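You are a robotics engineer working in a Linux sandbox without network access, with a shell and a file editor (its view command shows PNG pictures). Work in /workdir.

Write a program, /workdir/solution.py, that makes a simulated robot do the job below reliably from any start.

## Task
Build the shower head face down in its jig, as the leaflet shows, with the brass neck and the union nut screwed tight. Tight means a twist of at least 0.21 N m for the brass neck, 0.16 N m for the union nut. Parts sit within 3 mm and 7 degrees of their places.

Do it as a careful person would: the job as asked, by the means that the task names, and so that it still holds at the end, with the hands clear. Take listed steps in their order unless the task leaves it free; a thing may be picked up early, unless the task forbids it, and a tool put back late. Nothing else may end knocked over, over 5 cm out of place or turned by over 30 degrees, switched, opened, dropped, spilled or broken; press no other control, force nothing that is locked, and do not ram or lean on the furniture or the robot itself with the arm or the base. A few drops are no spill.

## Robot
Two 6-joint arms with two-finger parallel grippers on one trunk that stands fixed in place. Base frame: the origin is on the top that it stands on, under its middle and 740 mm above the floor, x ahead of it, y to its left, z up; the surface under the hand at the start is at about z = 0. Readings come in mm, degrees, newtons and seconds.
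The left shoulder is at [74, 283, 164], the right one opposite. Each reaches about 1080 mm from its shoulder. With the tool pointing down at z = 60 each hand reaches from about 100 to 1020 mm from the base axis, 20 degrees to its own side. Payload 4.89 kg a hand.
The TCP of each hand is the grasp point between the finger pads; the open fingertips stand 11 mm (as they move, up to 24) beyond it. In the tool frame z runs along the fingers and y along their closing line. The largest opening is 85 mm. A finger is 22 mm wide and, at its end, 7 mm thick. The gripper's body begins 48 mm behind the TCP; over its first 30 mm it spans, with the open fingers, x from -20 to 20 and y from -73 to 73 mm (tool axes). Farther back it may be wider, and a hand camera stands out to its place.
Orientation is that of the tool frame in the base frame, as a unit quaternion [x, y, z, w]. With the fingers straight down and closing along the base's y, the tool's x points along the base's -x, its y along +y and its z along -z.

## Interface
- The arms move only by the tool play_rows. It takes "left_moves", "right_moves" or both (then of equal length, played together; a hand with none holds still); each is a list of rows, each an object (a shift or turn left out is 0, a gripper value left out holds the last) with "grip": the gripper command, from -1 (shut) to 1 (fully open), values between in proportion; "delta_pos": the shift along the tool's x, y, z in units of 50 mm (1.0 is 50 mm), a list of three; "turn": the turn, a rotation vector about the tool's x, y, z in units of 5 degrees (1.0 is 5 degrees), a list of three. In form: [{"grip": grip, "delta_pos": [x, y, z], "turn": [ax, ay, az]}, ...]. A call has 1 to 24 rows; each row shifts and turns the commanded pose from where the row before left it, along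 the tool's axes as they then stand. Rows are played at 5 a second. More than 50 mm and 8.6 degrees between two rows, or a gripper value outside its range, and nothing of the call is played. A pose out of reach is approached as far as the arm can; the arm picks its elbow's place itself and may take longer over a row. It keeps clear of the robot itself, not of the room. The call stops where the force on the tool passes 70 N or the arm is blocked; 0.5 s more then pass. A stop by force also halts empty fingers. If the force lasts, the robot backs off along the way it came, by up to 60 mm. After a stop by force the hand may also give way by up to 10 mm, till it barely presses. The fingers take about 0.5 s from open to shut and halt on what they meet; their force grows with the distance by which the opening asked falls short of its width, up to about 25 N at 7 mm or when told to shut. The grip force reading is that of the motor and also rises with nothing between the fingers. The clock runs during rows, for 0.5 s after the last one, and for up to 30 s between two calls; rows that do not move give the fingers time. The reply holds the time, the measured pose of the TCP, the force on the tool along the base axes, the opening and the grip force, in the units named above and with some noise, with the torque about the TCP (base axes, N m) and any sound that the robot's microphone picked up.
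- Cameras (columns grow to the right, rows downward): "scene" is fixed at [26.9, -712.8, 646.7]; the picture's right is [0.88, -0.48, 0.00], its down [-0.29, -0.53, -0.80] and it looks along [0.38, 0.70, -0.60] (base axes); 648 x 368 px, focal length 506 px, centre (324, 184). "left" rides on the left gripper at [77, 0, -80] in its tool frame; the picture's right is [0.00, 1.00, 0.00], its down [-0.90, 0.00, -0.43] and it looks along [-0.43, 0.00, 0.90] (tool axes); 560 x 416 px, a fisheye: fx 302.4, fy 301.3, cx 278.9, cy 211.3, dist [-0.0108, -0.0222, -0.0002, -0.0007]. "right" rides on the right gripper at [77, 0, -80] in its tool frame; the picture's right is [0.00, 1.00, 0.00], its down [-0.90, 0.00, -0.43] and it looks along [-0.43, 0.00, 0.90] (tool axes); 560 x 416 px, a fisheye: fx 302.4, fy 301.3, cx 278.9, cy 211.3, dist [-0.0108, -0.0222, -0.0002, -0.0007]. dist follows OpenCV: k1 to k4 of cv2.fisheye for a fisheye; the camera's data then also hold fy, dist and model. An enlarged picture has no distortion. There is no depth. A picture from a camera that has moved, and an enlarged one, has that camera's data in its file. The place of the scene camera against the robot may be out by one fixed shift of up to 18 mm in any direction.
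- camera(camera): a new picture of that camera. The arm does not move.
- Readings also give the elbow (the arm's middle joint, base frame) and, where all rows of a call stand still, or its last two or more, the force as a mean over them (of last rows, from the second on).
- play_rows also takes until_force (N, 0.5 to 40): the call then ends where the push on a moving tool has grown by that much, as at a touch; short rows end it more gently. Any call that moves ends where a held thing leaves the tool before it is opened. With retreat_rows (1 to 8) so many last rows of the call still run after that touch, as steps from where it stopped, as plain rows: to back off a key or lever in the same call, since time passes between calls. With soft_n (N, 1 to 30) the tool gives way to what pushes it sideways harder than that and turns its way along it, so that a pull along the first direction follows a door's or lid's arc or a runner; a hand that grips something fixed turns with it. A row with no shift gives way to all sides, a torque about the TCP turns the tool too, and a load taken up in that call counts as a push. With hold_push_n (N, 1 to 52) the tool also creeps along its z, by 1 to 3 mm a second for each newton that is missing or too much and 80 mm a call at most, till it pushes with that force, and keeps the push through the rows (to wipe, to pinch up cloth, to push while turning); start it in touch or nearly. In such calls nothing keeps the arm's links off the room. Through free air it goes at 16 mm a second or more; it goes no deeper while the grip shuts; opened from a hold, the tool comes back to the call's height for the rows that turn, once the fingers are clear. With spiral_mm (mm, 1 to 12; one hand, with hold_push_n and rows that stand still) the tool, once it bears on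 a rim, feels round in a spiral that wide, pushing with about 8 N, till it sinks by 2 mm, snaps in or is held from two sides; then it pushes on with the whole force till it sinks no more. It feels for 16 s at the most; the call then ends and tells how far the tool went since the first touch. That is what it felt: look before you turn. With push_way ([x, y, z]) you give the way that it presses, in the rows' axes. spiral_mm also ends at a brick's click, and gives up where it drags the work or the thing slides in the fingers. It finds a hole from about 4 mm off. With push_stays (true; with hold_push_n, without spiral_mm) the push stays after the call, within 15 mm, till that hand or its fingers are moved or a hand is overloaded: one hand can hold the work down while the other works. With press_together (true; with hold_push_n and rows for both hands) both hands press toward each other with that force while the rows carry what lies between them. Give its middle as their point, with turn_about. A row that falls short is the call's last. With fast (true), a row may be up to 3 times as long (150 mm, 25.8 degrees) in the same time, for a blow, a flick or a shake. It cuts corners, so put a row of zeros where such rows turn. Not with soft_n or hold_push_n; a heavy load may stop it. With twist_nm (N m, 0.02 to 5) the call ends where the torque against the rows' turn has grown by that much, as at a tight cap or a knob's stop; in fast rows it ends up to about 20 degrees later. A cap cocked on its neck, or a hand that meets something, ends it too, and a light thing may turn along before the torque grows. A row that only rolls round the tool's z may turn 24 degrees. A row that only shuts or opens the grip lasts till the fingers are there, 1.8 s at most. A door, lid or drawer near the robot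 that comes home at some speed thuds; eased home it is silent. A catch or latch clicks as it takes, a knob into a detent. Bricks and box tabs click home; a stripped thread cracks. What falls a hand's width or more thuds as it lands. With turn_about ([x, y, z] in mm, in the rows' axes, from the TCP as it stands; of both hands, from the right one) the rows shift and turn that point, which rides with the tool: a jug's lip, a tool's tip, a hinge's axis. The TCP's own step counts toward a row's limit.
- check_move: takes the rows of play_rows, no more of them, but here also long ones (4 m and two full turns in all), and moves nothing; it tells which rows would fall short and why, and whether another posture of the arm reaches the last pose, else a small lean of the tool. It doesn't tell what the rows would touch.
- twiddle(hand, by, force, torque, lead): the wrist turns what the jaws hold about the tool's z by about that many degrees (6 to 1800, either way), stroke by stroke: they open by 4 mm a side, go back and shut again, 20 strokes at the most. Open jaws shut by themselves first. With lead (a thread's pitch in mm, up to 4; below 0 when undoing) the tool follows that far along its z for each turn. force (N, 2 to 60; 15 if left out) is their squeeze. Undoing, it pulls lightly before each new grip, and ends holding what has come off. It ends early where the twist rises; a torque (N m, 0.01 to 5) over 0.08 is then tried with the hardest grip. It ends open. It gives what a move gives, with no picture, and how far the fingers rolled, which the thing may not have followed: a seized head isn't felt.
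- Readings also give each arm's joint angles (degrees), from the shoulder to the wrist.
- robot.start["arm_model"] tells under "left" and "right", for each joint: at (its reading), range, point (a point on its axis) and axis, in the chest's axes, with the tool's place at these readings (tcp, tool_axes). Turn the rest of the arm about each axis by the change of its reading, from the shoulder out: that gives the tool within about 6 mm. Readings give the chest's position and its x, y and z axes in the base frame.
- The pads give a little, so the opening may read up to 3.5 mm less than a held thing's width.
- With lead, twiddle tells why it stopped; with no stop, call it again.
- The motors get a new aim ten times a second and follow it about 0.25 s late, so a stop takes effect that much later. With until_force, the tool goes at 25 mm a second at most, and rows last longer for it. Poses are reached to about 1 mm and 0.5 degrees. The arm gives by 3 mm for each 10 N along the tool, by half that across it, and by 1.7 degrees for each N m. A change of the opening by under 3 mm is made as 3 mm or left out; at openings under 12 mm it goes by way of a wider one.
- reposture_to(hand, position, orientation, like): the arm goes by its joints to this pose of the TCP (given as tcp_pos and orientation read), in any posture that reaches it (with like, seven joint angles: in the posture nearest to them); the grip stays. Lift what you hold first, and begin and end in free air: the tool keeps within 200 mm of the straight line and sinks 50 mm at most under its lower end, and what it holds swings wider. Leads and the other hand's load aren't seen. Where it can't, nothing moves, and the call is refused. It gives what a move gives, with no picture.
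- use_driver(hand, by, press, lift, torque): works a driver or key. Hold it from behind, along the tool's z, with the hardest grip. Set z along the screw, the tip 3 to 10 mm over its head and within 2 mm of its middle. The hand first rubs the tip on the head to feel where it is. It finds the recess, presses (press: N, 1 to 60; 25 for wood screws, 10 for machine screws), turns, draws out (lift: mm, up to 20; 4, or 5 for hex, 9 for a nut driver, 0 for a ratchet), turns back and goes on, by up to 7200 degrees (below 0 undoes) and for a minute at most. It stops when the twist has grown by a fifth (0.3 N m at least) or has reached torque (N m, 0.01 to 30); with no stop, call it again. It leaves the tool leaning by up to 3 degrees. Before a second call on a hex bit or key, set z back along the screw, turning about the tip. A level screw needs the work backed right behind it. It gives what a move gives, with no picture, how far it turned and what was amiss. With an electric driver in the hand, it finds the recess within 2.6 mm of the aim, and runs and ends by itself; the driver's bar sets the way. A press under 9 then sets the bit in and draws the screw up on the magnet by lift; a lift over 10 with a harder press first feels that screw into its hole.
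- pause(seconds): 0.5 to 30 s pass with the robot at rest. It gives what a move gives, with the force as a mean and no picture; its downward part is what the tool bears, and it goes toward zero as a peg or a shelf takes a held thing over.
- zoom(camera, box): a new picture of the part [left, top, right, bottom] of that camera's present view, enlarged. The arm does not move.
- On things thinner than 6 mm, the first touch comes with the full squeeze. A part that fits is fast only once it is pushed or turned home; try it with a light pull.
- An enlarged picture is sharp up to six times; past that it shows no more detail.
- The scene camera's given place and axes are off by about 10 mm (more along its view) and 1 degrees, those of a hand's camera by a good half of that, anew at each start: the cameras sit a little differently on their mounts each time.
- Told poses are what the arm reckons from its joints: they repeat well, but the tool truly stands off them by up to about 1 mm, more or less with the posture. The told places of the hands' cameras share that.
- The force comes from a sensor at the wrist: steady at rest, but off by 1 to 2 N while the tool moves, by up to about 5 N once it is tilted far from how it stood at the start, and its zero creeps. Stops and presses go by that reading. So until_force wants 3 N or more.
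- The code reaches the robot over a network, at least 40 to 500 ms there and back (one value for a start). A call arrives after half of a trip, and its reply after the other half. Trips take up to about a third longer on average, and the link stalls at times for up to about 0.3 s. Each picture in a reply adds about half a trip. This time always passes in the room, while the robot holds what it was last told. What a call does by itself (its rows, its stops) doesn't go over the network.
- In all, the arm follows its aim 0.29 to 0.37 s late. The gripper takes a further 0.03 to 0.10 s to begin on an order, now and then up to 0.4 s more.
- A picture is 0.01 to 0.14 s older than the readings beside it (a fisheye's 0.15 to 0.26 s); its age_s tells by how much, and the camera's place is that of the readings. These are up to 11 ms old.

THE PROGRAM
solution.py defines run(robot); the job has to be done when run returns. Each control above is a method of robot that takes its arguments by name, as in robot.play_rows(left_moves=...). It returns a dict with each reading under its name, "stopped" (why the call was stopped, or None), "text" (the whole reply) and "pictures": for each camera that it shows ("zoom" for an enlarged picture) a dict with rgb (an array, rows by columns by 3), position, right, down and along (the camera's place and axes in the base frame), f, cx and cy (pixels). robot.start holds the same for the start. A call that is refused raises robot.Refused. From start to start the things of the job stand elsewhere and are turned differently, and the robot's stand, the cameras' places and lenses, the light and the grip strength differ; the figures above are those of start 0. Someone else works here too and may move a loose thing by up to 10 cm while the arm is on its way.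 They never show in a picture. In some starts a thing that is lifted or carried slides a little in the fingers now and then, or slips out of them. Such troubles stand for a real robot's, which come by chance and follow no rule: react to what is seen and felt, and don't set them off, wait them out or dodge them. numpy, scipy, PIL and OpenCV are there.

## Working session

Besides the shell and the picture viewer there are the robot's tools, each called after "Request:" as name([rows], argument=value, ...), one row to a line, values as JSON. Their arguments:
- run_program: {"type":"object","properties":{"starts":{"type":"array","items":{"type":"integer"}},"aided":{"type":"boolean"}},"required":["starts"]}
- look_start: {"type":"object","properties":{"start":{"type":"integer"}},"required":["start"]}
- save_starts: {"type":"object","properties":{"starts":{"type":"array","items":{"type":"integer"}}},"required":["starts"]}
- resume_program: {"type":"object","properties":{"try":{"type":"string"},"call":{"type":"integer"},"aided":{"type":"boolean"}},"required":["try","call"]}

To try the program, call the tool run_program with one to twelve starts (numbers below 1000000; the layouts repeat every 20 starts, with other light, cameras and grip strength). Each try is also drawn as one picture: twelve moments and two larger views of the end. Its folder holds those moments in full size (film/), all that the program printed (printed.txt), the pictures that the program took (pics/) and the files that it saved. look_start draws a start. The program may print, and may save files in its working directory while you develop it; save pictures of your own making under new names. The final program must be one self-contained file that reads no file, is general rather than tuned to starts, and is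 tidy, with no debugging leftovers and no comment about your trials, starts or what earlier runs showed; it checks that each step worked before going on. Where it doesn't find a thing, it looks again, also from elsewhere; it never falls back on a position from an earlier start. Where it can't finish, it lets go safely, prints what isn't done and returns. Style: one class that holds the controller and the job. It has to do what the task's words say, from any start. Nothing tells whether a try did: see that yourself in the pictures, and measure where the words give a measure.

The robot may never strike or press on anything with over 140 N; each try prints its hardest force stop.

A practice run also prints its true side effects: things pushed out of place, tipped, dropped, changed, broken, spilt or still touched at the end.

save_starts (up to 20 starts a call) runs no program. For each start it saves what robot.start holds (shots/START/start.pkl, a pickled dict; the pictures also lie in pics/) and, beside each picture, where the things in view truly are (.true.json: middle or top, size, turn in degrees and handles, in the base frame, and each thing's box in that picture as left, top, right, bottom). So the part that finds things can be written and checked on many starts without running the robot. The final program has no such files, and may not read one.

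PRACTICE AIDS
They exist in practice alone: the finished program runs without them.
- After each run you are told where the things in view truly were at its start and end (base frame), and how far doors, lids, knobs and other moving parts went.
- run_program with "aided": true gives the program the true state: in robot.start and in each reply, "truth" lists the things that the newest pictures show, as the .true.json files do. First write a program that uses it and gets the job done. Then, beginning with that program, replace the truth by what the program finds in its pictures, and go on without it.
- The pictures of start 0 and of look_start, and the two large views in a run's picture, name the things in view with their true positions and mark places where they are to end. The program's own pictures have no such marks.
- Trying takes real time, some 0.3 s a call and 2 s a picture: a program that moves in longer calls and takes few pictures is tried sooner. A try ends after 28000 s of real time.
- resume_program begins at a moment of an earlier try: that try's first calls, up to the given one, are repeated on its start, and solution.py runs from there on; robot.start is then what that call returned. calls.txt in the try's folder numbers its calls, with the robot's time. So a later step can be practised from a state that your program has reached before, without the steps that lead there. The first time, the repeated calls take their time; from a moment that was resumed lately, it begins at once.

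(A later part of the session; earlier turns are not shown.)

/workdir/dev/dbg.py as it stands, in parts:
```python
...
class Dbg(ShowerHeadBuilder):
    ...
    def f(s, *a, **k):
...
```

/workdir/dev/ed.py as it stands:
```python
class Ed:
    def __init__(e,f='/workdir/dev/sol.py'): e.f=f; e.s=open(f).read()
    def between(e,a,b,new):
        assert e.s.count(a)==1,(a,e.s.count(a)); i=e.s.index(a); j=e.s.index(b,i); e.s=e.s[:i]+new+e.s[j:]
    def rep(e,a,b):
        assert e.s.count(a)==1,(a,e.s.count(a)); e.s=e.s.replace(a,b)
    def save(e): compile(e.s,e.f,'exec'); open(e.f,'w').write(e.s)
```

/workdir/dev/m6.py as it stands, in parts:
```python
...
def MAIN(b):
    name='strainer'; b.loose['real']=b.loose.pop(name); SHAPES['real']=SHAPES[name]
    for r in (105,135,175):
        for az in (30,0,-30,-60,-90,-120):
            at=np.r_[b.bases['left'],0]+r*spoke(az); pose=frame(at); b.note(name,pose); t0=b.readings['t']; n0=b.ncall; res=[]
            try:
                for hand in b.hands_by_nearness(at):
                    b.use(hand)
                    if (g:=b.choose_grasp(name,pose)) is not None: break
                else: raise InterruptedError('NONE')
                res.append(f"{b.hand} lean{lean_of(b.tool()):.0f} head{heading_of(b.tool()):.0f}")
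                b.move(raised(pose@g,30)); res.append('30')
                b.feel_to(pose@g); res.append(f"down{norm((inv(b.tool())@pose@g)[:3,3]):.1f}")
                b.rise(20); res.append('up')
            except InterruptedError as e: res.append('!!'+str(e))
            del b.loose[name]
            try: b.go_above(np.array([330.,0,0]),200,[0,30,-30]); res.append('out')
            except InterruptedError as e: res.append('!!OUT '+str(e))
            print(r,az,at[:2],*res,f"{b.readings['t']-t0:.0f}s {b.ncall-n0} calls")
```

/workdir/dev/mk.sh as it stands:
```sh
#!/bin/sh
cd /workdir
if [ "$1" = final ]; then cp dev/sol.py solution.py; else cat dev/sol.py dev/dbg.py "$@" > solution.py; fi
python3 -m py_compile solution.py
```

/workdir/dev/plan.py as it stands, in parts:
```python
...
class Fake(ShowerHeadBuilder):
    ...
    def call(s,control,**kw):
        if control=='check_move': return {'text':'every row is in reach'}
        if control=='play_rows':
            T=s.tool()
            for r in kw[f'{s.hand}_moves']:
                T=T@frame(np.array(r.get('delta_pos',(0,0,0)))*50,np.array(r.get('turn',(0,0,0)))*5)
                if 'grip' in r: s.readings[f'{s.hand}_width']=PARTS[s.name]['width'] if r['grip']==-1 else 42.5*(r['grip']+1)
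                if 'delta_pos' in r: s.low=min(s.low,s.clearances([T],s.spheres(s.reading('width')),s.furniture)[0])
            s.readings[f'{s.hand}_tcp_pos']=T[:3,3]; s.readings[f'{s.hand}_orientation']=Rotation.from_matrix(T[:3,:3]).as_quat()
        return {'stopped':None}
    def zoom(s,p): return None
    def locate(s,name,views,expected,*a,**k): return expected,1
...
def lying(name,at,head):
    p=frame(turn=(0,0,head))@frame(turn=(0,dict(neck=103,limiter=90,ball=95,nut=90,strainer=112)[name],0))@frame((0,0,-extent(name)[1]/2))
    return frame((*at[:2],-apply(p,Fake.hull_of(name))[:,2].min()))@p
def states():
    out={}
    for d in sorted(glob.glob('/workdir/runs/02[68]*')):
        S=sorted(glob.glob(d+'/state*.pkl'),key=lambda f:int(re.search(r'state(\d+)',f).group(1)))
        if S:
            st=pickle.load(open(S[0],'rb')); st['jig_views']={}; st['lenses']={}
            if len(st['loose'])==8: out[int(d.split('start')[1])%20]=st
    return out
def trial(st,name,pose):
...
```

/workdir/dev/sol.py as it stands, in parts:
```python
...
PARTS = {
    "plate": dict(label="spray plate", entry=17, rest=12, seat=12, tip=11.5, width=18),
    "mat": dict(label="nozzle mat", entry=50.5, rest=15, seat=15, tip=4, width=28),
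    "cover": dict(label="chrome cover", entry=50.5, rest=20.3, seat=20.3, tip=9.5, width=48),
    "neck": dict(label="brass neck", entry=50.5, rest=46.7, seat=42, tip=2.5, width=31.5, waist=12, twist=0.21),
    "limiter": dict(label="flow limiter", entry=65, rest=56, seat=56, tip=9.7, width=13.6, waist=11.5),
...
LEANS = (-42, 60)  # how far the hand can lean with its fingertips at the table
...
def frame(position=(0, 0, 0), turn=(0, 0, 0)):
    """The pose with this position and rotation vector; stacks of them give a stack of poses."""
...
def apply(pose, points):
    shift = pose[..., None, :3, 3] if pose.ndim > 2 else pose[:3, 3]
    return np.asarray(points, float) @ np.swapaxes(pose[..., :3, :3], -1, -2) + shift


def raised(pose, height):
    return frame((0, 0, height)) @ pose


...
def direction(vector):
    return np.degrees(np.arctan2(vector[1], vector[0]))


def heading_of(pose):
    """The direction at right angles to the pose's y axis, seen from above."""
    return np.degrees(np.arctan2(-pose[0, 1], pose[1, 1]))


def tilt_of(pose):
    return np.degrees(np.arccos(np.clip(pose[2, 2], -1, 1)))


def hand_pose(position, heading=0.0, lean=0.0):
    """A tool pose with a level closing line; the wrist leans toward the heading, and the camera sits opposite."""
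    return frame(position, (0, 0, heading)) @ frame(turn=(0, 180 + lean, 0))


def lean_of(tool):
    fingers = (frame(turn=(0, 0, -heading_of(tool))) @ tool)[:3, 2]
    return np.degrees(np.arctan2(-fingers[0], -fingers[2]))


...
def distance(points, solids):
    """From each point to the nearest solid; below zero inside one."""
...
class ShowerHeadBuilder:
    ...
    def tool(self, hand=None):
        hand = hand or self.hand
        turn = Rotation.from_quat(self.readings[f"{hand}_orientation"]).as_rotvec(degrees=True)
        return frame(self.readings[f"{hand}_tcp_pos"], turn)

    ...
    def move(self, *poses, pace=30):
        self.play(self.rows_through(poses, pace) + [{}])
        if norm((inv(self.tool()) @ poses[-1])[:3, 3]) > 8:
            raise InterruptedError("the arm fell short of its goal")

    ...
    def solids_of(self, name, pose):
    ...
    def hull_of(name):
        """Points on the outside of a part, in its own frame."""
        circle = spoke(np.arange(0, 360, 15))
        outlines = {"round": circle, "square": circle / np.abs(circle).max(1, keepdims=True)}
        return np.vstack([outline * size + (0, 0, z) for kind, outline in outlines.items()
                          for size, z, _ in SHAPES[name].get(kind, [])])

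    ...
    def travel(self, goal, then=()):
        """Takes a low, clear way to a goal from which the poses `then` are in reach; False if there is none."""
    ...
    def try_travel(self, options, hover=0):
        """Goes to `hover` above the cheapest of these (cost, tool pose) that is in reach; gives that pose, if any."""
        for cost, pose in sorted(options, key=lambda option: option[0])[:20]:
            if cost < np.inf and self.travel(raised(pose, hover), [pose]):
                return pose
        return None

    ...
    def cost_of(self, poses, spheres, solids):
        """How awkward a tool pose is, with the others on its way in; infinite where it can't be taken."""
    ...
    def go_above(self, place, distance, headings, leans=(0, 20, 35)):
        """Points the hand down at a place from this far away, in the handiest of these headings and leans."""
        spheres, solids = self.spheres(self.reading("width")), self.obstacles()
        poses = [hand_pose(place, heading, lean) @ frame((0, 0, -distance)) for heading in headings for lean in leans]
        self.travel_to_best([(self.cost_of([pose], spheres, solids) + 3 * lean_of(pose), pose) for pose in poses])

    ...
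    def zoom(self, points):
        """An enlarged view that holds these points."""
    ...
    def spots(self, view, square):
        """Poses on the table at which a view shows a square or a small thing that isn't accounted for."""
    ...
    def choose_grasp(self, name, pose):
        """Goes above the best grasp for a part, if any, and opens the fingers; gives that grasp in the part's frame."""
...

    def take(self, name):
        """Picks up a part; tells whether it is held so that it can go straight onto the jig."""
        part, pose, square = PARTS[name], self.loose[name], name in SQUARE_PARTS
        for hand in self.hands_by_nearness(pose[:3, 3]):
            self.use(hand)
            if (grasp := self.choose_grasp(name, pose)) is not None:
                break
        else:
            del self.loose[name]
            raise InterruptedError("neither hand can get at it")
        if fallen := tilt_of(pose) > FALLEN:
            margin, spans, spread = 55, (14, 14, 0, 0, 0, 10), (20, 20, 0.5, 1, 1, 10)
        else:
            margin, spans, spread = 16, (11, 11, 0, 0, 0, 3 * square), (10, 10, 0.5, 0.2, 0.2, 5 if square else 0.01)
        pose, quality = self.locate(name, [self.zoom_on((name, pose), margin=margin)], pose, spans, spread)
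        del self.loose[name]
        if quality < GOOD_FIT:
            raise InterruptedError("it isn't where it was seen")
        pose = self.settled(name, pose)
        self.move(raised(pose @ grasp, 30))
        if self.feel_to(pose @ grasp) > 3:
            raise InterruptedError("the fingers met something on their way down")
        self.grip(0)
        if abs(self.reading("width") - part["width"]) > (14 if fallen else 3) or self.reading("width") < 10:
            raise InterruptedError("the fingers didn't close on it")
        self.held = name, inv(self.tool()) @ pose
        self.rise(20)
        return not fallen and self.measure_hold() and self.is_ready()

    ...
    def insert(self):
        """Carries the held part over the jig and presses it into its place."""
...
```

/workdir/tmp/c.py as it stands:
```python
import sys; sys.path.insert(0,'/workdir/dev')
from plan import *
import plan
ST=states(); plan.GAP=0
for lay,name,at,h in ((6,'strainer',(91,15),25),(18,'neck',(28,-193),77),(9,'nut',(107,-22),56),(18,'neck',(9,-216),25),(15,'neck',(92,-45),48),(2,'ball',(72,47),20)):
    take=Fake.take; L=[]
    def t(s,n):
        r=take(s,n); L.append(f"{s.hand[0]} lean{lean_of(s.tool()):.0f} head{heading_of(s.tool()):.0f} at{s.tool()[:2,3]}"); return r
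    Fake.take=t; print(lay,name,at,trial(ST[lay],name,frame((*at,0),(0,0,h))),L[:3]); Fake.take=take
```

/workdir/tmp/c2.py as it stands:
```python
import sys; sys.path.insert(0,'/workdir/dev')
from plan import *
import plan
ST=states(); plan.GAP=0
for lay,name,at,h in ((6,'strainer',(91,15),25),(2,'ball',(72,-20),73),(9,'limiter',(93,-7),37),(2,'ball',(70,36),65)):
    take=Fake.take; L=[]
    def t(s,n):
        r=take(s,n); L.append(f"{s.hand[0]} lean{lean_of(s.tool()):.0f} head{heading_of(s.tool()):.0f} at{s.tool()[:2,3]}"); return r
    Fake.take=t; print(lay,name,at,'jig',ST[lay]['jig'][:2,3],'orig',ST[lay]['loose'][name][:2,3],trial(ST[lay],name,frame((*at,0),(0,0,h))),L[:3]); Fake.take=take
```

Request:
resume_program(try="029_start10", call=86, aided=true)

```text
start 10: the program ran to its end; ended at 666 s after 1228 calls; force stops 0; side effects: none; picture: runs/031_start10/film.png
truly, at the start (base frame, mm): spray plate middle [193.0, 173.0, 19.0], turned -91.0 degrees; nozzle mat middle [429.0, -326.0, 7.0], turned 110.0 degrees; chrome cover middle [332.0, 289.0, 11.0], turned 35.0 degrees; swivel ball middle [358.0, 32.0, 17.0], turned -16.0 degrees; inlet strainer middle [472.0, -141.0, 10.0], turned -96.0 degrees; brass neck middle [219.0, -87.0, 12.0], turned 179.0 degrees; union nut middle [237.0, -403.0, 13.0], turned -48.0 degrees; shower head leaflet middle [664.0, -2.0, 133.0], turned -88.0 degrees
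truly, at the end (base frame, mm): spray plate middle [193.0, 173.0, 19.0], turned -91.0 degrees; nozzle mat middle [429.0, -326.0, 7.0], turned 110.0 degrees; chrome cover middle [332.0, 289.0, 11.0], turned 35.0 degrees; flow limiter middle [111.0, -314.0, 9.0], turned -126.0 degrees; swivel ball middle [358.0, 32.0, 17.0], turned -16.0 degrees; inlet strainer middle [472.0, -141.0, 10.0], turned -96.0 degrees; brass neck middle [219.0, -87.0, 12.0], turned 179.0 degrees; union nut middle [237.0, -403.0, 13.0], turned -48.0 degrees; shower head leaflet middle [664.0, -2.0, 133.0], turned -88.0 degrees
105 30 [150.9 472.5] !!NONE out 53s 224 calls
105 0 [165. 420.] !!NONE out 63s 288 calls
105 -30 [150.9 367.5] left lean50 head-15 30 down0.7 up out 26s 19 calls
105 -60 [112.5 329.1] !!NONE out 62s 288 calls
105 -90 [ 60. 315.] left lean60 head-75 30 down0.6 up out 38s 77 calls
105 -120 [  7.5 329.1] !!NONE out 56s 209 calls
135 30 [176.9 487.5] left lean40 head-0 30 down1.0 up out 28s 13 calls
135 0 [195. 420.] left lean40 head30 30 down1.0 up out 25s 11 calls
135 -30 [176.9 352.5] left lean40 head-0 30 down0.9 up out 19s 10 calls
135 -60 [127.5 303.1] left lean40 head-30 30 down0.7 up out 17s 9 calls
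135 -90 [ 60. 285.] left lean40 head-60 30 down1.3 up out 17s 9 calls
135 -120 [ -7.5 303.1] left lean40 head-90 30 down0.6 up out 24s 11 calls
175 30 [211.6 507.5] left lean30 head-0 30 down0.5 up out 25s 11 calls
175 0 [235. 420.] left lean30 head30 30 down0.7 up out 24s 11 calls
175 -30 [211.6 332.5] left lean30 head-0 30 down0.6 up out 18s 9 calls
175 -60 [147.5 268.4] left lean30 head-30 30 down0.4 up out 16s 9 calls
175 -90 [ 60. 245.] left lean30 head-60 30 down0.8 up out 17s 9 calls
175 -120 [-27.5 268.4] left lean30 head-90 30 down0.7 up out 24s 11 calls
```

```bash
cd /workdir; grep -v "^\[.*\] *$" runs/031_start10/log.txt | cut -c1-200 | awk '{k=$0; sub(/^\[[^]]*\] */,"",k); if(k!=p){print $0; p=k}}' | head -90
```

```text
[ 112.5] choose_grasp left strainer
[ 115.6]   CHECK left hand would fall short: row 20, 21, 22 (row 20: the arm would meet the robot's body; short by 4.0 mm and 0.0 degrees; no clear posture reaches the last pose from here)
[ 115.6]   CHECK left hand would fall short: row 13, 14, 15, 16, 17, 18, 19, 20, 21, 22 (row 13: the arm would meet the robot's body; short by 6.0 mm and 0.0 degrees; no clear posture reaches the last
[ 115.6]   CHECK left hand would fall short: row 21, 22 (row 21: the arm would meet the robot's body; short by 7.0 mm and 1.0 degrees; no clear posture reaches the last pose from here)
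[ 115.6]   CHECK left hand would fall short: row 22 (row 22: the arm would meet the robot's body; short by 58.0 mm and 0.0 degrees; no clear posture reaches the last pose from here)
[ 115.6]   CHECK left hand would fall short: row 22 (row 22: the arm would meet the robot's body; short by 57.0 mm and 0.0 degrees; no clear posture reaches the last pose from here)
[ 115.6]   CHECK left hand would fall short: row 22 (row 22: the arm would meet the robot's body; short by 58.0 mm and 0.0 degrees; no clear posture reaches the last pose from here)
[ 115.6]   CHECK left hand would fall short: row 21, 22 (row 21: the arm would meet the robot's body; short by 13.0 mm and 1.0 degrees; no clear posture reaches the last pose from here)
[ 115.6]   CHECK left hand would fall short: row 21, 22 (row 21: the arm would meet the robot's body; short by 10.0 mm and 1.0 degrees; no clear posture reaches the last pose from here)
[ 115.6]   CHECK left hand would fall short: row 21, 22 (row 21: the arm would meet the robot's body; short by 9.0 mm and 1.0 degrees; no clear posture reaches the last pose from here)
[ 115.6]   CHECK left hand would fall short: row 22 (row 22: the arm would meet the robot's body; short by 63.0 mm and 0.0 degrees; no clear posture reaches the last pose from here)
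[ 115.6]   CHECK left hand would fall short: row 21, 22 (row 21: the arm would meet the robot's body; short by 13.0 mm and 1.0 degrees; no clear posture reaches the last pose from here)
[ 115.6]   CHECK left hand would fall short: row 13, 14, 15, 16, 17, 18, 19, 20, 21, 22 (row 13: the arm would meet the robot's body; short by 4.0 mm and 0.0 degrees; no clear posture reaches the last
[ 115.6]   CHECK left hand would fall short: row 21, 22 (row 21: the arm would meet the robot's body; short by 11.0 mm and 1.0 degrees; no clear posture reaches the last pose from here)
[ 115.6]   CHECK left hand would fall short: row 22 (row 22: the arm would meet the robot's body; short by 63.0 mm and 0.0 degrees; no clear posture reaches the last pose from here)
[ 115.6]   CHECK left hand would fall short: row 21, 22 (row 21: the arm would meet the robot's body; short by 14.0 mm and 1.0 degrees; no clear posture reaches the last pose from here)
[ 115.6]   CHECK left hand would fall short: row 21, 22 (row 21: the arm would meet the robot's body; short by 15.0 mm and 1.0 degrees; no clear posture reaches the last pose from here)
[ 115.6]   CHECK left hand would fall short: row 21, 22 (row 21: the arm would meet the robot's body; short by 16.0 mm and 1.0 degrees; no clear posture reaches the last pose from here)
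[ 115.6]   CHECK left hand would fall short: row 22 (row 22: the arm would meet the robot's body; short by 63.0 mm and 0.0 degrees; no clear posture reaches the last pose from here)
[ 115.6]   CHECK left hand would fall short: row 21, 22 (row 21: the arm would meet the robot's body; short by 7.0 mm and 0.0 degrees; no clear posture reaches the last pose from here)
[ 115.6]   CHECK left hand would fall short: row 14, 15, 16, 17, 18, 19, 20, 21, 22 (row 14: the arm would meet the robot's body; short by 31.0 mm and 3.0 degrees; no clear posture reaches the last po
[ 115.6]   CHECK left hand would fall short: row 21, 22 (row 21: the arm would meet the robot's body; short by 6.0 mm and 0.0 degrees; no clear posture reaches the last pose from here)
[ 115.6]   CHECK left hand would fall short: row 22 (row 22: the arm would meet the robot's body; short by 57.0 mm and 0.0 degrees; no clear posture reaches the last pose from here)
[ 115.6]   CHECK left hand would fall short: row 21, 22 (row 21: the arm would meet the robot's body; short by 12.0 mm and 0.0 degrees; no clear posture reaches the last pose from here)
[ 115.6]   CHECK left hand would fall short: row 22 (row 22: the arm would meet the robot's body; short by 63.0 mm and 0.0 degrees; no clear posture reaches the last pose from here)
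[ 115.6]   CHECK left hand would fall short: row 21, 22 (row 21: the arm would meet the robot's body; short by 14.0 mm and 0.0 degrees; no clear posture reaches the last pose from here)
[ 115.6]   CHECK left hand would fall short: row 20, 22 (row 20: the arm would meet the robot's body; short by 31.0 mm and 2.0 degrees; no clear posture reaches the last pose from here)
[ 115.6]   CHECK left hand would fall short: row 22 (row 22: the arm would meet the robot's body; short by 63.0 mm and 0.0 degrees; no clear posture reaches the last pose from here)
[ 115.6]   CHECK left hand would fall short: row 21, 22 (row 21: the arm would meet the robot's body; short by 6.0 mm and 3.0 degrees; no clear posture reaches the last pose from here)
[ 115.6]   CHECK left hand would fall short: row 21, 22 (row 21: the arm would meet the robot's body; short by 10.0 mm and 7.0 degrees; no clear posture reaches the last pose from here)
[ 115.6]   CHECK left hand would fall short: row 21, 22 (row 21: the arm would meet the robot's body; short by 6.0 mm and 2.0 degrees; no clear posture reaches the last pose from here)
[ 115.6]   CHECK left hand would fall short: row 22 (row 22: the arm would meet the robot's body; short by 58.0 mm and 0.0 degrees; no clear posture reaches the last pose from here)
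[ 115.6]   CHECK left hand would fall short: row 22 (row 22: the arm would meet the robot's body; short by 57.0 mm and 0.0 degrees; no clear posture reaches the last pose from here)
[ 115.6]   CHECK left hand would fall short: row 21, 22 (row 21: the arm would meet the robot's body; short by 12.0 mm and 0.0 degrees; no clear posture reaches the last pose from here)
[ 115.6]   CHECK left hand would fall short: row 20, 22 (row 20: the arm would meet the robot's body; short by 27.0 mm and 2.0 degrees; no clear posture reaches the last pose from here)
[ 115.6]   CHECK left hand would fall short: row 22 (row 22: the arm would meet the robot's body; short by 63.0 mm and 0.0 degrees; no clear posture reaches the last pose from here)
[ 115.6]   CHECK left hand would fall short: row 20, 21, 22 (row 20: the arm would meet the robot's body; short by 5.0 mm and 0.0 degrees; no clear posture reaches the last pose from here)
[ 115.6]   CHECK left hand would fall short: row 21, 22 (row 21: the arm would meet the robot's body; short by 13.0 mm and 0.0 degrees; no clear posture reaches the last pose from here)
[ 115.6]   CHECK left hand would fall short: row 20, 21, 22 (row 20: the arm would meet the robot's body; short by 5.0 mm and 0.0 degrees; no clear posture reaches the last pose from here)
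[ 115.6]   CHECK left hand would fall short: row 20, 21, 22 (row 20: the arm would meet the robot's body; short by 22.0 mm and 1.0 degrees; no clear posture reaches the last pose from here)
[ 115.6]   CHECK left hand would fall short: row 20, 21, 22 (row 20: the arm would meet the robot's body; short by 9.0 mm and 0.0 degrees; no clear posture reaches the last pose from here)
[ 115.6]   CHECK left hand would fall short: row 20, 21, 22 (row 20: the arm would meet the robot's body; short by 22.0 mm and 1.0 degrees; no clear posture reaches the last pose from here)
[ 115.6]   CHECK left hand would fall short: row 21, 22 (row 21: the arm would meet the robot's body; short by 4.0 mm and 0.0 degrees; no clear posture reaches the last pose from here; it does with th
[ 115.6]   CHECK left hand would fall short: row 14, 15, 16, 17, 18, 19, 20, 21, 22 (row 14: the arm would meet the robot's body; short by 15.0 mm and 2.0 degrees; no clear posture reaches the last po
[ 115.6]   CHECK left hand would fall short: row 21, 22 (row 21: the arm would meet the robot's body; short by 3.0 mm and 0.0 degrees; no clear posture reaches the last pose from here; it does with th
[ 115.6]   CHECK left hand would fall short: row 22 (row 22: the arm would meet the robot's body; short by 54.0 mm and 0.0 degrees; no clear posture reaches the last pose from here; it does with the t
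[ 115.6]   -> lean20 head-0 w34.8
[ 133.3] choose_grasp right strainer
[ 134.8]   CHECK right hand would fall short: row 19, 20, 21, 22 (row 19: the arm would meet the other arm; short by 24.0 mm and 1.0 degrees; no clear posture reaches the last pose from here)
[ 134.8]   CHECK right hand would fall short: row 20, 21, 22 (row 20: the arm would meet the other arm; short by 81.0 mm and 2.0 degrees; no clear posture reaches the last pose from here)
[ 134.8]   CHECK right hand would fall short: row 19, 20, 21, 22 (row 19: the arm would meet the other arm; short by 24.0 mm and 1.0 degrees; no clear posture reaches the last pose from here)
[ 134.8]   CHECK right hand would fall short: row 20, 21, 22 (row 20: the arm would meet the other arm; short by 80.0 mm and 2.0 degrees; no clear posture reaches the last pose from here)
[ 134.8]   CHECK right hand would fall short: row 19, 20, 21, 22 (row 19: joint 3 at its end (1 is at the shoulder); short by 27.0 mm and 1.0 degrees; no clear posture reaches the last pose from here)
[ 134.8]   CHECK right hand would fall short: row 19, 20, 21, 22 (row 19: the arm would meet the other arm; short by 51.0 mm and 8.0 degrees; no clear posture reaches the last pose from here)
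[ 134.8]   CHECK right hand would fall short: row 19, 20, 21, 22 (row 19: the arm would meet the other arm; short by 28.0 mm and 4.0 degrees; no clear posture reaches the last pose from here)
[ 134.8]   CHECK right hand would fall short: row 19, 20, 21, 22 (row 19: the arm would meet the other arm; short by 15.0 mm and 2.0 degrees; no clear posture reaches the last pose from here)
[ 134.8]   CHECK right hand would fall short: row 19, 20, 21, 22 (row 19: the arm would meet the other arm; short by 51.0 mm and 9.0 degrees; no clear posture reaches the last pose from here)
[ 134.8]   CHECK right hand would fall short: row 19, 20, 21, 22 (row 19: the arm would meet the other arm; short by 27.0 mm and 5.0 degrees; no clear posture reaches the last pose from here)
[ 134.8]   CHECK right hand would fall short: row 19, 20, 21, 22 (row 19: the arm would meet the other arm; short by 14.0 mm and 2.0 degrees; no clear posture reaches the last pose from here)
[ 134.8]   CHECK right hand would fall short: row 21, 22 (row 21: the arm would meet the other arm; short by 64.0 mm and 2.0 degrees; no clear posture reaches the last pose from here)
[ 134.8]   CHECK right hand would fall short: row 21, 22 (row 21: joint 3 at its end (1 is at the shoulder); short by 33.0 mm and 1.0 degrees; no clear posture reaches the last pose from here)
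[ 134.8]   CHECK right hand would fall short: row 21, 22 (row 21: joint 3 at its end (1 is at the shoulder); short by 78.0 mm and 4.0 degrees; no clear posture reaches the last pose from here)
[ 134.8]   CHECK right hand would fall short: row 21, 22 (row 21: joint 3 at its end (1 is at the shoulder); short by 50.0 mm and 2.0 degrees; no clear posture reaches the last pose from here)
[ 134.8]   CHECK right hand would fall short: row 21, 22 (row 21: joint 3 at its end (1 is at the shoulder); short by 33.0 mm and 1.0 degrees; no clear posture reaches the last pose from here)
[ 134.8]   CHECK right hand would fall short: row 20, 21, 22 (row 20: joint 3 at its end (1 is at the shoulder); short by 9.0 mm and 0.0 degrees; no clear posture reaches the last pose from here)
[ 134.8]   CHECK right hand would fall short: row 20, 21, 22 (row 20: the arm would meet the other arm; short by 67.0 mm and 2.0 degrees; no clear posture reaches the last pose from here)
[ 134.8]   CHECK right hand would fall short: row 20, 21, 22 (row 20: the arm would meet the other arm; short by 45.0 mm and 1.0 degrees; no clear posture reaches the last pose from here)
[ 134.8]   CHECK right hand would fall short: row 20, 21, 22 (row 20: the arm would meet the other arm; short by 52.0 mm and 2.0 degrees; no clear posture reaches the last pose from here)
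[ 134.8]   CHECK right hand would fall short: row 20, 21, 22 (row 20: the arm would meet the other arm; short by 43.0 mm and 1.0 degrees; no clear posture reaches the last pose from here)
[ 134.8]   CHECK right hand would fall short: row 20, 21, 22 (row 20: the arm would meet the other arm; short by 45.0 mm and 1.0 degrees; no clear posture reaches the last pose from here)
[ 134.8]   CHECK right hand would fall short: row 20, 21, 22 (row 20: the arm would meet the other arm; short by 54.0 mm and 2.0 degrees; no clear posture reaches the last pose from here)
[ 134.8]   CHECK right hand would fall short: row 19, 20, 21, 22 (row 19: the arm would meet the other arm; short by 11.0 mm and 2.0 degrees; no clear posture reaches the last pose from here)
[ 134.8]   CHECK right hand would fall short: row 20, 21, 22 (row 20: the arm would meet the other arm; short by 61.0 mm and 10.0 degrees; no clear posture reaches the last pose from here)
[ 134.8]   CHECK right hand would fall short: row 20, 21, 22 (row 20: the arm would meet the other arm; short by 64.0 mm and 10.0 degrees; no clear posture reaches the last pose from here)
[ 134.8]   CHECK right hand would fall short: row 20, 21, 22 (row 20: the arm would meet the other arm; short by 62.0 mm and 11.0 degrees; no clear posture reaches the last pose from here)
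[ 134.8]   CHECK right hand would fall short: row 20, 21, 22 (row 20: the arm would meet the other arm; short by 47.0 mm and 8.0 degrees; no clear posture reaches the last pose from here)
[ 134.8]   CHECK right hand would fall short: row 19, 20, 21, 22 (row 19: the arm would meet the other arm; short by 31.0 mm and 6.0 degrees; no clear posture reaches the last pose from here)
[ 134.8]   CHECK right hand would fall short: row 20, 21, 22 (row 20: joint 3 at its end (1 is at the shoulder); short by 20.0 mm and 1.0 degrees; no clear posture reaches the last pose from here)
[ 134.8]   CHECK right hand would fall short: row 21, 22 (row 21: joint 3 at its end (1 is at the shoulder); short by 63.0 mm and 3.0 degrees; no clear posture reaches the last pose from here)
[ 134.8]   CHECK right hand would fall short: row 20, 21, 22 (row 20: joint 3 at its end (1 is at the shoulder); short by 46.0 mm and 2.0 degrees; no clear posture reaches the last pose from here)
[ 134.8]   CHECK right hand would fall short: row 20, 21, 22 (row 20: joint 3 at its end (1 is at the shoulder); short by 20.0 mm and 1.0 degrees; no clear posture reaches the last pose from here)
[ 134.8]   CHECK right hand would fall short: row 21, 22 (row 21: joint 3 at its end (1 is at the shoulder); short by 63.0 mm and 3.0 degrees; no clear posture reaches the last pose from here)
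[ 134.8]   CHECK right hand would fall short: row 20, 21, 22 (row 20: joint 3 at its end (1 is at the shoulder); short by 48.0 mm and 2.0 degrees; no clear posture reaches the last pose from here)
[ 134.8]   CHECK right hand would fall short: row 20, 21, 22 (row 20: the arm would meet the other arm; short by 34.0 mm and 1.0 degrees; no clear posture reaches the last pose from here)
[ 134.8]   CHECK right hand would fall short: row 20, 21, 22 (row 20: the arm would meet the other arm; short by 27.0 mm and 1.0 degrees; no clear posture reaches the last pose from here)
[ 134.8]   CHECK right hand would fall short: row 20, 21, 22 (row 20: the arm would meet the other arm; short by 49.0 mm and 2.0 degrees; no clear posture reaches the last pose from here)
[ 134.8]   CHECK right hand would fall short: row 20, 21, 22 (row 20: the arm would meet the other arm; short by 37.0 mm and 1.0 degrees; no clear posture reaches the last pose from here)
[ 134.8]   CHECK right hand would fall short: row 21, 22 (row 21: the arm would meet the other arm; short by 89.0 mm and 2.0 degrees; no clear posture reaches the last pose from here)
[ 134.8]   CHECK right hand would fall short: row 20, 21, 22 (row 20: the arm would meet the other arm; short by 28.0 mm and 1.0 degrees; no clear posture reaches the last pose from here)
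[ 134.8]   CHECK right hand would fall short: row 19, 20, 21, 22 (row 19: the arm would meet the other arm; short by 24.0 mm and 3.0 degrees; no clear posture reaches the last pose from here)
```

```bash
cd /workdir; cp dev/sol.py dev/sol_v6.py; cat > tmp/e.py <<'E'
import sys; sys.path.insert(0,'/workdir/dev')
from ed import Ed
e=Ed()
e.rep('''def wrap(angle, period=360):''','''def drawn_back(tool, way):
    return tool @ frame((0, 0, -way))


def wrap(angle, period=360):''')
e.rep('''    def try_travel(self, options, hover=0):
        """Goes to `hover` above the cheapest of these (cost, tool pose) that is in reach; gives that pose, if any."""
''','''    def try_travel(self, options, stop=lambda pose: pose):
        """Goes to the `stop` before the cheapest of these (cost, tool pose) in reach; gives that pose, if any."""
''')
e.rep('self.travel(raised(pose, hover), [pose])','self.travel(stop(pose), [pose])')
e.rep('''        poses = [hand_pose(place, heading, lean) @ frame((0, 0, -distance)) for heading in headings for lean in leans]''',
'''        poses = [drawn_back(hand_pose(place, heading, lean), away) for heading in headings for lean in leans]''')
e.rep('def go_above(self, place, distance, headings','def go_above(self, place, away, headings')
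e.rep('''            return [raised(tool, z) for z in (0, 15, 30, 50)], min(width + spare, 85)''',
'''            return [drawn_back(tool, way) for way in (0, 15, 30, 50)] + [raised(tool, 20)], min(width + spare, 85)''')
e.rep('self.try_travel(options, hover=50)','self.try_travel(options, lambda grasp: drawn_back(grasp, 50))')
e.rep('self.move(raised(pose @ grasp, 30))','self.move(drawn_back(pose @ grasp, 30))')
e.rep('self.try_travel(options, hover=30)','self.try_travel(options, lambda goal: raised(goal, 30))')
e.rep('''next_grasp = hand_pose(spots[k], direction((tool @ held)[:3, 2]), LEANS[1]) @ frame((0, 0, -18))''','''next_grasp = drawn_back(hand_pose(spots[k], direction((tool @ held)[:3, 2]), LEANS[1]), 18)''')
e.rep('''"""Goes above the best grasp for a part, if any, and opens the fingers; gives that grasp in the part's frame."""''','''"""Stops short of the best grasp for a part, if any, and opens; gives that grasp in the part's frame."""''')
e.save()
E
python3 tmp/e.py; awk 'length>120' dev/sol.py; grep -n "hover" dev/sol.py; sed -i 's/b.move(raised(pose@g,30))/b.move(drawn_back(pose@g,30))/; s/for r in (105,135,175)/for r in (100,118,140)/' dev/m6.py; dev/mk.sh dev/m6.py; python3 tmp/c.py; python3 tmp/c2.py
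```

```text
6 strainer (91, 15) ('ok', 1, np.float64(12.455247005117286), []) ['l lean40 head10 at[102.  17.]', 'l lean0 head-15 at[292. 200.]']
18 neck (28, -193) ('ok', 1, np.float64(67.18592639183646), []) ['r lean20 head62 at[  30. -190.]', 'r lean-0 head-0 at[ 340. -280.]']
9 nut (107, -22) ('ok', 1, np.float64(6.773643256579637), []) ['r lean20 head-4 at[111. -22.]', 'r lean-0 head45 at[ 172. -112.]']
18 neck (9, -216) ('ok', 1, np.float64(37.44151126302265), []) ['r lean20 head85 at[   9. -212.]', 'r lean-0 head0 at[ 340. -280.]']
15 neck (92, -45) ('ok', 1, np.float64(12.487915442680421), []) ['r lean30 head-27 at[ 98. -48.]', 'r lean-0 head45 at[ 172. -112.]']
2 ball (72, 47) ('ok', 1, np.float64(6.474842889552624), []) ['l lean-20 head-100 at[73. 51.]', 'l lean-0 head-30 at[316.  80.]']
6 strainer (91, 15) jig [280.  50.] orig [100.  68.] ('ok', 1, np.float64(12.455247005117286), []) ['l lean40 head10 at[102.  17.]', 'l lean0 head-15 at[292. 200.]']
2 ball (72, -20) jig [180.  51.] orig [75. 48.] ('ok', 1, np.float64(9.231146437336115), []) ['r lean60 head-17 at[ 91. -26.]', 'r lean-0 head45 at[ 172. -112.]']
9 limiter (93, -7) jig [330. -51.] orig [143. -17.] ('ok', 1, np.float64(13.699584778390534), []) ['r lean40 head7 at[104.  -6.]', 'r lean-0 head60 at[196. -16.]']
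2 ball (70, 36) jig [180.  51.] orig [75. 48.] ('ok', 1, np.float64(4.47806339829293), []) ['l lean40 head50 at[77. 45.]', 'l lean-0 head-15 at[292. 200.]']
```

Request:
resume_program(try="029_start10", call=86, aided=true)

```text
start 10: the program ran to its end; ended at 599 s after 722 calls; force stops 0; side effects: none; picture: runs/032_start10/film.png
truly, at the start (base frame, mm): spray plate middle [193.0, 173.0, 19.0], turned -91.0 degrees; nozzle mat middle [429.0, -326.0, 7.0], turned 110.0 degrees; chrome cover middle [332.0, 289.0, 11.0], turned 35.0 degrees; swivel ball middle [358.0, 32.0, 17.0], turned -16.0 degrees; inlet strainer middle [472.0, -141.0, 10.0], turned -96.0 degrees; brass neck middle [219.0, -87.0, 12.0], turned 179.0 degrees; union nut middle [237.0, -403.0, 13.0], turned -48.0 degrees; shower head leaflet middle [664.0, -2.0, 133.0], turned -88.0 degrees
truly, at the end (base frame, mm): spray plate middle [193.0, 173.0, 19.0], turned -91.0 degrees; nozzle mat middle [429.0, -326.0, 7.0], turned 110.0 degrees; chrome cover middle [332.0, 289.0, 11.0], turned 35.0 degrees; flow limiter middle [111.0, -314.0, 9.0], turned -126.0 degrees; swivel ball middle [358.0, 32.0, 17.0], turned -16.0 degrees; inlet strainer middle [472.0, -141.0, 10.0], turned -96.0 degrees; brass neck middle [219.0, -87.0, 12.0], turned 179.0 degrees; union nut middle [237.0, -403.0, 13.0], turned -48.0 degrees; shower head leaflet middle [664.0, -2.0, 133.0], turned -88.0 degrees
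100 30 [146.6 470. ] !!NONE out 46s 189 calls
100 0 [160. 420.] right lean50 head-15 30 down10.6 up out 55s 142 calls
100 -30 [146.6 370. ] left lean50 head-15 30 down0.4 !!the arm fell short of its goal out 28s 25 calls
100 -60 [110.  333.4] left lean60 head-60 30 down8.1 !!the arm fell short of its goal out 29s 55 calls
100 -90 [ 60. 320.] left lean50 head-90 30 down11.7 up out 20s 11 calls
100 -120 [ 10.  333.4] !!NONE out 46s 169 calls
118 30 [162.2 479. ] left lean40 head-0 30 down0.5 !!the arm fell short of its goal out 28s 17 calls
118 0 [178. 420.] left lean40 head-0 30 down0.7 up out 22s 11 calls
118 -30 [162.2 361. ] left lean40 head-30 30 down0.9 up out 19s 10 calls
118 -60 [119.  317.8] left lean40 head-60 30 down0.6 up out 17s 9 calls
118 -90 [ 60. 302.] left lean40 head-90 30 down0.4 up out 20s 11 calls
118 -120 [  1.  317.8] left lean40 head-120 30 down0.7 up out 27s 12 calls
140 30 [181.2 490. ] left lean40 head0 30 down0.9 up out 24s 11 calls
140 0 [200. 420.] left lean40 head15 30 down0.2 up out 23s 11 calls
140 -30 [181.2 350. ] left lean40 head-0 30 down1.0 up out 19s 10 calls
140 -60 [130.  298.8] left lean40 head-30 30 down1.1 up out 17s 9 calls
140 -90 [ 60. 280.] left lean40 head-60 30 down0.7 up out 17s 9 calls
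140 -120 [-10.  298.8] left lean40 head-120 30 down0.3 up out 27s 11 calls
```

```bash
cd /workdir; grep "until_force" runs/032_start10/log.txt | cut -c1-260; (python3 dev/plan.py 21 up 420 > tmp/p_up.txt 2>&1 &) ; python3 dev/plan.py 22 lie 420 > tmp/p_lie.txt 2>&1; sleep 15; cat tmp/p_up.txt; echo; cat tmp/p_lie.txt
```

```text
[ 205.7] play_rows {'until_force': 4} tcp[182.8 413.9  41.8] F [-0.7, 1.6, 1.3] M [-0.14, -0.19, 0.14] w 35.6 
[ 233.2] play_rows {'until_force': 4} tcp[162.2 365.8  34.3] F [0.2, -1.5, -1.1] M [0.23, 0.1, -0.13] w 34.8 
[ 262.4] play_rows {'until_force': 4} tcp[123.6 310.   36. ] F [1.0, -1.0, -1.0] M [0.23, 0.1, 0.03] w 34.8 
[ 283.2] play_rows {'until_force': 4} tcp[ 60.6 294.9  41.8] F [0.8, -0.5, -0.3] M [0.12, 0.04, 0.06] w 34.8 
[ 355.9] play_rows {'until_force': 4} tcp[174.2 479.   36.3] F [0.4, -1.8, -0.7] M [0.22, 0.06, -0.13] w 34.8 
[ 379.3] play_rows {'until_force': 4} tcp[189.9 419.6  35.8] F [0.2, -1.7, -0.3] M [0.21, 0.03, -0.14] w 34.8 
[ 398.7] play_rows {'until_force': 4} tcp[172.9 355.6  36.6] F [0.3, -1.7, -0.6] M [0.25, 0.06, -0.12] w 34.8 
[ 417.3] play_rows {'until_force': 4} tcp[125.2 308.1  36.6] F [0.9, -1.0, -0.8] M [0.22, 0.12, 0.01] w 34.8 
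[ 436.1] play_rows {'until_force': 4} tcp[ 60.4 290.4  36.1] F [1.1, 0.4, -0.4] M [0.02, 0.11, 0.07] w 34.8 
[ 460.1] play_rows {'until_force': 4} tcp[ -4.9 307.6  36.9] F [1.2, 0.4, -0.3] M [-0.01, 0.1, 0.03] w 34.8 
[ 485.4] play_rows {'until_force': 4} tcp[193.4 490.3  36.8] F [-0.1, -1.8, -0.5] M [0.22, 0.0, -0.13] w 34.8 
[ 509.2] play_rows {'until_force': 4} tcp[211.  422.9  36.1] F [-0.2, -1.3, -0.2] M [0.16, -0.04, -0.07] w 34.8 
[ 530.0] play_rows {'until_force': 4} tcp[193.1 350.8  36.8] F [-0.2, -1.8, -0.5] M [0.2, 0.01, -0.14] w 34.8 
[ 548.6] play_rows {'until_force': 4} tcp[139.4 292.4  35.6] F [0.5, -1.9, -1.0] M [0.29, 0.12, -0.12] w 34.8 
[ 565.6] play_rows {'until_force': 4} tcp[ 66.2 269.8  36.7] F [0.9, -1.0, -0.6] M [0.17, 0.12, 0.03] w 34.8 
[ 587.7] play_rows {'until_force': 4} tcp[-16.  288.9  36.2] F [0.9, 0.7, -0.2] M [-0.06, 0.08, 0.0] w 34.8 
20 {('ok', 1): 173, ('ok', 0): 607}

18 strainer [ 508. -321.] h48 loop 5 low20.5
4 ball [163. 429.] h-143 neither hand can get at it 0 low99.0
11 limiter [ 440. -349.] h38 neither hand can get at it 0 low99.0
18 strainer [ 499. -344.] h40 loop 5 low26.2
20 {('ok', 1): 230, ('ok', 2): 106, ('loop', 5): 2, ('neither hand can get at it', 0): 2}
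```

```bash
cd /workdir; cat > tmp/c5.py <<'E'
import sys; sys.path.insert(0,'/workdir/dev')
if len(sys.argv)>1:
    import importlib; sys.modules['sol']=importlib.import_module(sys.argv[1])
from plan import *
import plan
ST=states(); plan.GAP=0
for lay,name,at,h in ((18,'strainer',(508,-321),48),(4,'ball',(163,429),-143),(11,'limiter',(440,-349),38),(18,'strainer',(499,-344),40)):
    take=Fake.take; L=[]
    def t(s,n):
        p=s.loose[n]; r=take(s,n); L.append(f"[t{tilt_of(p):.0f} d{direction(p[:3,2]):.0f}] {s.hand[0]} lean{lean_of(s.tool()):.0f} head{heading_of(s.tool()):.0f} at{s.tool()[:2,3]}"); return r
    st=ST[lay]
    Fake.take=t; print(lay,name,at,trial(st,name,lying(name,np.array([*at,0.]),h)),*L[:4],sep='\n   '); Fake.take=take
    print('   board',st['furniture'][-4][0][:3,3],'walls',[f[0][:2,3] for f in st['furniture'][-3:]],{n:p[:2,3] for n,p in st['loose'].items() if list(PARTS).index(n)>list(PARTS).index(name)})
E
python3 tmp/c5.py; echo OLD;  python3 tmp/c5.py sol_v6
```

```text
18
   strainer
   (508, -321)
   ('loop', 5, np.float64(20.497723028157978), [])
   [t112 d48] r lean0 head48 at[ 509. -320.]
   [t112 d-30] r lean40 head-30 at[ 447. -334.]
   [t112 d-30] r lean40 head-30 at[ 447. -382.]
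   [t112 d-30] r lean40 head-30 at[ 447. -430.]
   board [654. -63. 100.] walls [array([1736.,    0.]), array([    0., -1770.]), array([   0., 1614.])] {}
4
   ball
   (163, 429)
   ('neither hand can get at it', 0, 99, [])
   board [708. -84. 100.] walls [array([1768.,    0.]), array([    0., -1696.]), array([   0., 1706.])] {'nut': array([ 104., -252.]), 'strainer': array([ 355., -254.])}
11
   limiter
   (440, -349)
   ('neither hand can get at it', 0, 99, [])
   board [704. -55. 100.] walls [array([1768.,    0.]), array([    0., -1734.]), array([   0., 1654.])] {'nut': array([ 478., -345.]), 'ball': array([477., -30.]), 'strainer': array([ 257., -279.])}
18
   strainer
   (499, -344)
   ('loop', 5, np.float64(26.09736197675513), [])
   [t112 d40] r lean10 head40 at[ 502. -341.]
   [t112 d-30] r lean40 head-30 at[ 447. -358.]
   [t112 d-30] r lean40 head-30 at[ 447. -406.]
   [t112 d-30] r lean40 head-30 at[ 447. -454.]
   board [654. -63. 100.] walls [array([1736.,    0.]), array([    0., -1770.]), array([   0., 1614.])] {}
OLD
18
   strainer
   (508, -321)
   ('ok', 2, np.float64(14.910005850334748), [])
   [t112 d48] r lean0 head48 at[ 509. -320.]
   [t112 d-30] r lean60 head-30 at[ 451. -337.]
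   [t0 d-0] r lean0 head-15 at[ 482. -375.]
   board [654. -63. 100.] walls [array([1736.,    0.]), array([    0., -1770.]), array([   0., 1614.])] {}
4
   ball
   (163, 429)
   ('neither hand can get at it', 0, 99, [])
   board [708. -84. 100.] walls [array([1768.,    0.]), array([    0., -1696.]), array([   0., 1706.])] {'nut': array([ 104., -252.]), 'strainer': array([ 355., -254.])}
11
   limiter
   (440, -349)
   ('neither hand can get at it', 0, 99, [])
   board [704. -55. 100.] walls [array([1768.,    0.]), array([    0., -1734.]), array([   0., 1654.])] {'nut': array([ 478., -345.]), 'ball': array([477., -30.]), 'strainer': array([ 257., -279.])}
18
   strainer
   (499, -344)
   ('ok', 2, np.float64(19.11488750015269), [])
   [t112 d40] r lean10 head40 at[ 502. -341.]
   [t112 d-30] r lean60 head-30 at[ 451. -361.]
   [t0 d-0] r lean-0 head-15 at[ 482. -399.]
   board [654. -63. 100.] walls [array([1736.,    0.]), array([    0., -1770.]), array([   0., 1614.])] {}
```

```bash
cd /workdir; cat > tmp/e.py <<'E'
import sys; sys.path.insert(0,'/workdir/dev')
from ed import Ed
e=Ed()
e.rep('''                    next_grasp = drawn_back(hand_pose(spots[k], direction((tool @ held)[:3, 2]), LEANS[1]), 18)
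                    cost += min(self.cost_of([next_grasp], spheres, solids), 200)
''','''                    next_grasp = hand_pose(spots[k], direction((tool @ held)[:3, 2]), LEANS[1])
                    cost += min(self.cost_of([drawn_back(next_grasp, way) for way in (18, 68)], spheres, solids), 200)
''')
e.rep('''    def take(self, name):
        """Picks up a part; tells whether it is held so that it can go straight onto the jig."""
''','''    def take(self, name, make_room=True):
        """Picks up a part, or else one that is in its way; tells whether it can go straight onto the jig."""
''')
e.rep('''        else:
            del self.loose[name]
            raise InterruptedError("neither hand can get at it")
''','''        else:
            for other in set(self.loose) - {name} if make_room else ():
                if distance(apply(pose, self.hull_of(name)), self.solids_of(other, self.loose[other])).min() < 40:
                    self.take(other, make_room=False)
                    return False
            del self.loose[name]
            raise InterruptedError("neither hand can get at it")
''')
e.save()
e=Ed('/workdir/dev/plan.py')
e.rep("PARTS[s.name]['width'] if","PARTS[s.taking]['width'] if")
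e.rep("    def zoom(s,p)","    def choose_grasp(s,n,p): s.taking=n; return super().choose_grasp(n,p)\n    def zoom(s,p)")
e.save()
E
python3 tmp/e.py; awk 'length>120' dev/sol.py; sed -i 's/def t(s,n):/def t(s,n,**k):/; s/r=take(s,n)/r=take(s,n,**k)/' tmp/c5.py; python3 tmp/c5.py;  (python3 dev/plan.py 23 lie 480 > tmp/p_up.txt 2>&1 &) ; python3 dev/plan.py 24 lie 480 > tmp/p_lie.txt 2>&1; sleep 15; cat tmp/p_up.txt; echo; cat tmp/p_lie.txt
```

```text
18
   strainer
   (508, -321)
   ('ok', 2, np.float64(13.57062950196626), [])
   [t112 d48] r lean0 head48 at[ 509. -320.]
   [t112 d-60] r lean60 head-60 at[ 517. -391.]
   [t0 d0] r lean-0 head-15 at[ 554. -400.]
   board [654. -63. 100.] walls [array([1736.,    0.]), array([    0., -1770.]), array([   0., 1614.])] {}
4
   ball
   (163, 429)
   ('neither hand can get at it', 0, 99, [])
   board [708. -84. 100.] walls [array([1768.,    0.]), array([    0., -1696.]), array([   0., 1706.])] {'nut': array([ 104., -252.]), 'strainer': array([ 355., -254.])}
11
   limiter
   (440, -349)
   ('ok', 2, np.float64(44.826666488947964), [])
   [t0 d-80] r lean0 head-15 at[ 478. -345.]
   [t90 d38] r lean0 head-15 at[ 478. -345.]
   [t90 d38] r lean40 head38 at[ 452. -340.]
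   [t0 d-0] r lean-0 head-15 at[ 411. -351.]
   board [704. -55. 100.] walls [array([1768.,    0.]), array([    0., -1734.]), array([   0., 1654.])] {'nut': array([ 478., -345.]), 'ball': array([477., -30.]), 'strainer': array([ 257., -279.])}
18
   strainer
   (499, -344)
   ('ok', 2, np.float64(26.09736197675513), [])
   [t112 d40] r lean10 head40 at[ 502. -341.]
   [t112 d-60] r lean60 head-60 at[ 469. -367.]
   [t0 d-0] r lean-0 head-15 at[ 506. -375.]
   board [654. -63. 100.] walls [array([1736.,    0.]), array([    0., -1770.]), array([   0., 1614.])] {}
10 limiter [ 149. -381.] h-46 neither hand can get at it 0 low99.0
20 {('ok', 1): 237, ('ok', 2): 130, ('ok', 3): 1, ('neither hand can get at it', 0): 1}

10 limiter [  95. -326.] h149 neither hand can get at it 0 low99.0
20 {('ok', 1): 254, ('ok', 2): 126, ('neither hand can get at it', 0): 1}
```

```bash
cd /workdir; cat dev/m3.py; dev/mk.sh
```

```text
# practice only: lets parts fall on purpose to exercise the recovery
import random
def MAIN(b):
    rng=random.Random(int(abs(b.robot.start['left_tcp_pos'][0])*10)); done=set(); insert=b.insert
    def dropping():
        name,held=b.held
        if name in done or name in SKIP: return insert()
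        done.add(name); sq=name in SQUARE_PARTS
        here=b.tool()[:3,3]; on=rng.random()<ONJIG; a=rng.uniform(0,6.28); r=rng.uniform(25,75)
        place=b.jig[:3,3]+(r*np.cos(a),r*np.sin(a),0) if on else here*(1,1,0)
        lean=0 if sq else rng.choice([0,30,50,60,60]); z=PARTS[name]['entry']+12 if on else 55
        sp=b.spheres(b.reading('width')); opts=[]
        for h in range(0,360,30):
            t=hand_pose((0,0,0),h+rng.uniform(0,30),lean); mid=apply(t@held,(0,0,10))
            t=frame((*(place-mid)[:2],z-b.lowest(t,sp)))@t
            opts.append((b.cost_of([t],sp,b.obstacles())+rng.random()*5,t))
        b.travel_to_best(opts); b.log('DROP',name,'on jig' if on else 'table',lean,place)
        b.grip(0) if 0 else b.call('play_rows',**{f'{b.hand}_moves':[{'grip':1},{},{}]})
        b.check_hold('left the tool')
    b.insert=dropping
    b.run()
SKIP=(); ONJIG=.65
```

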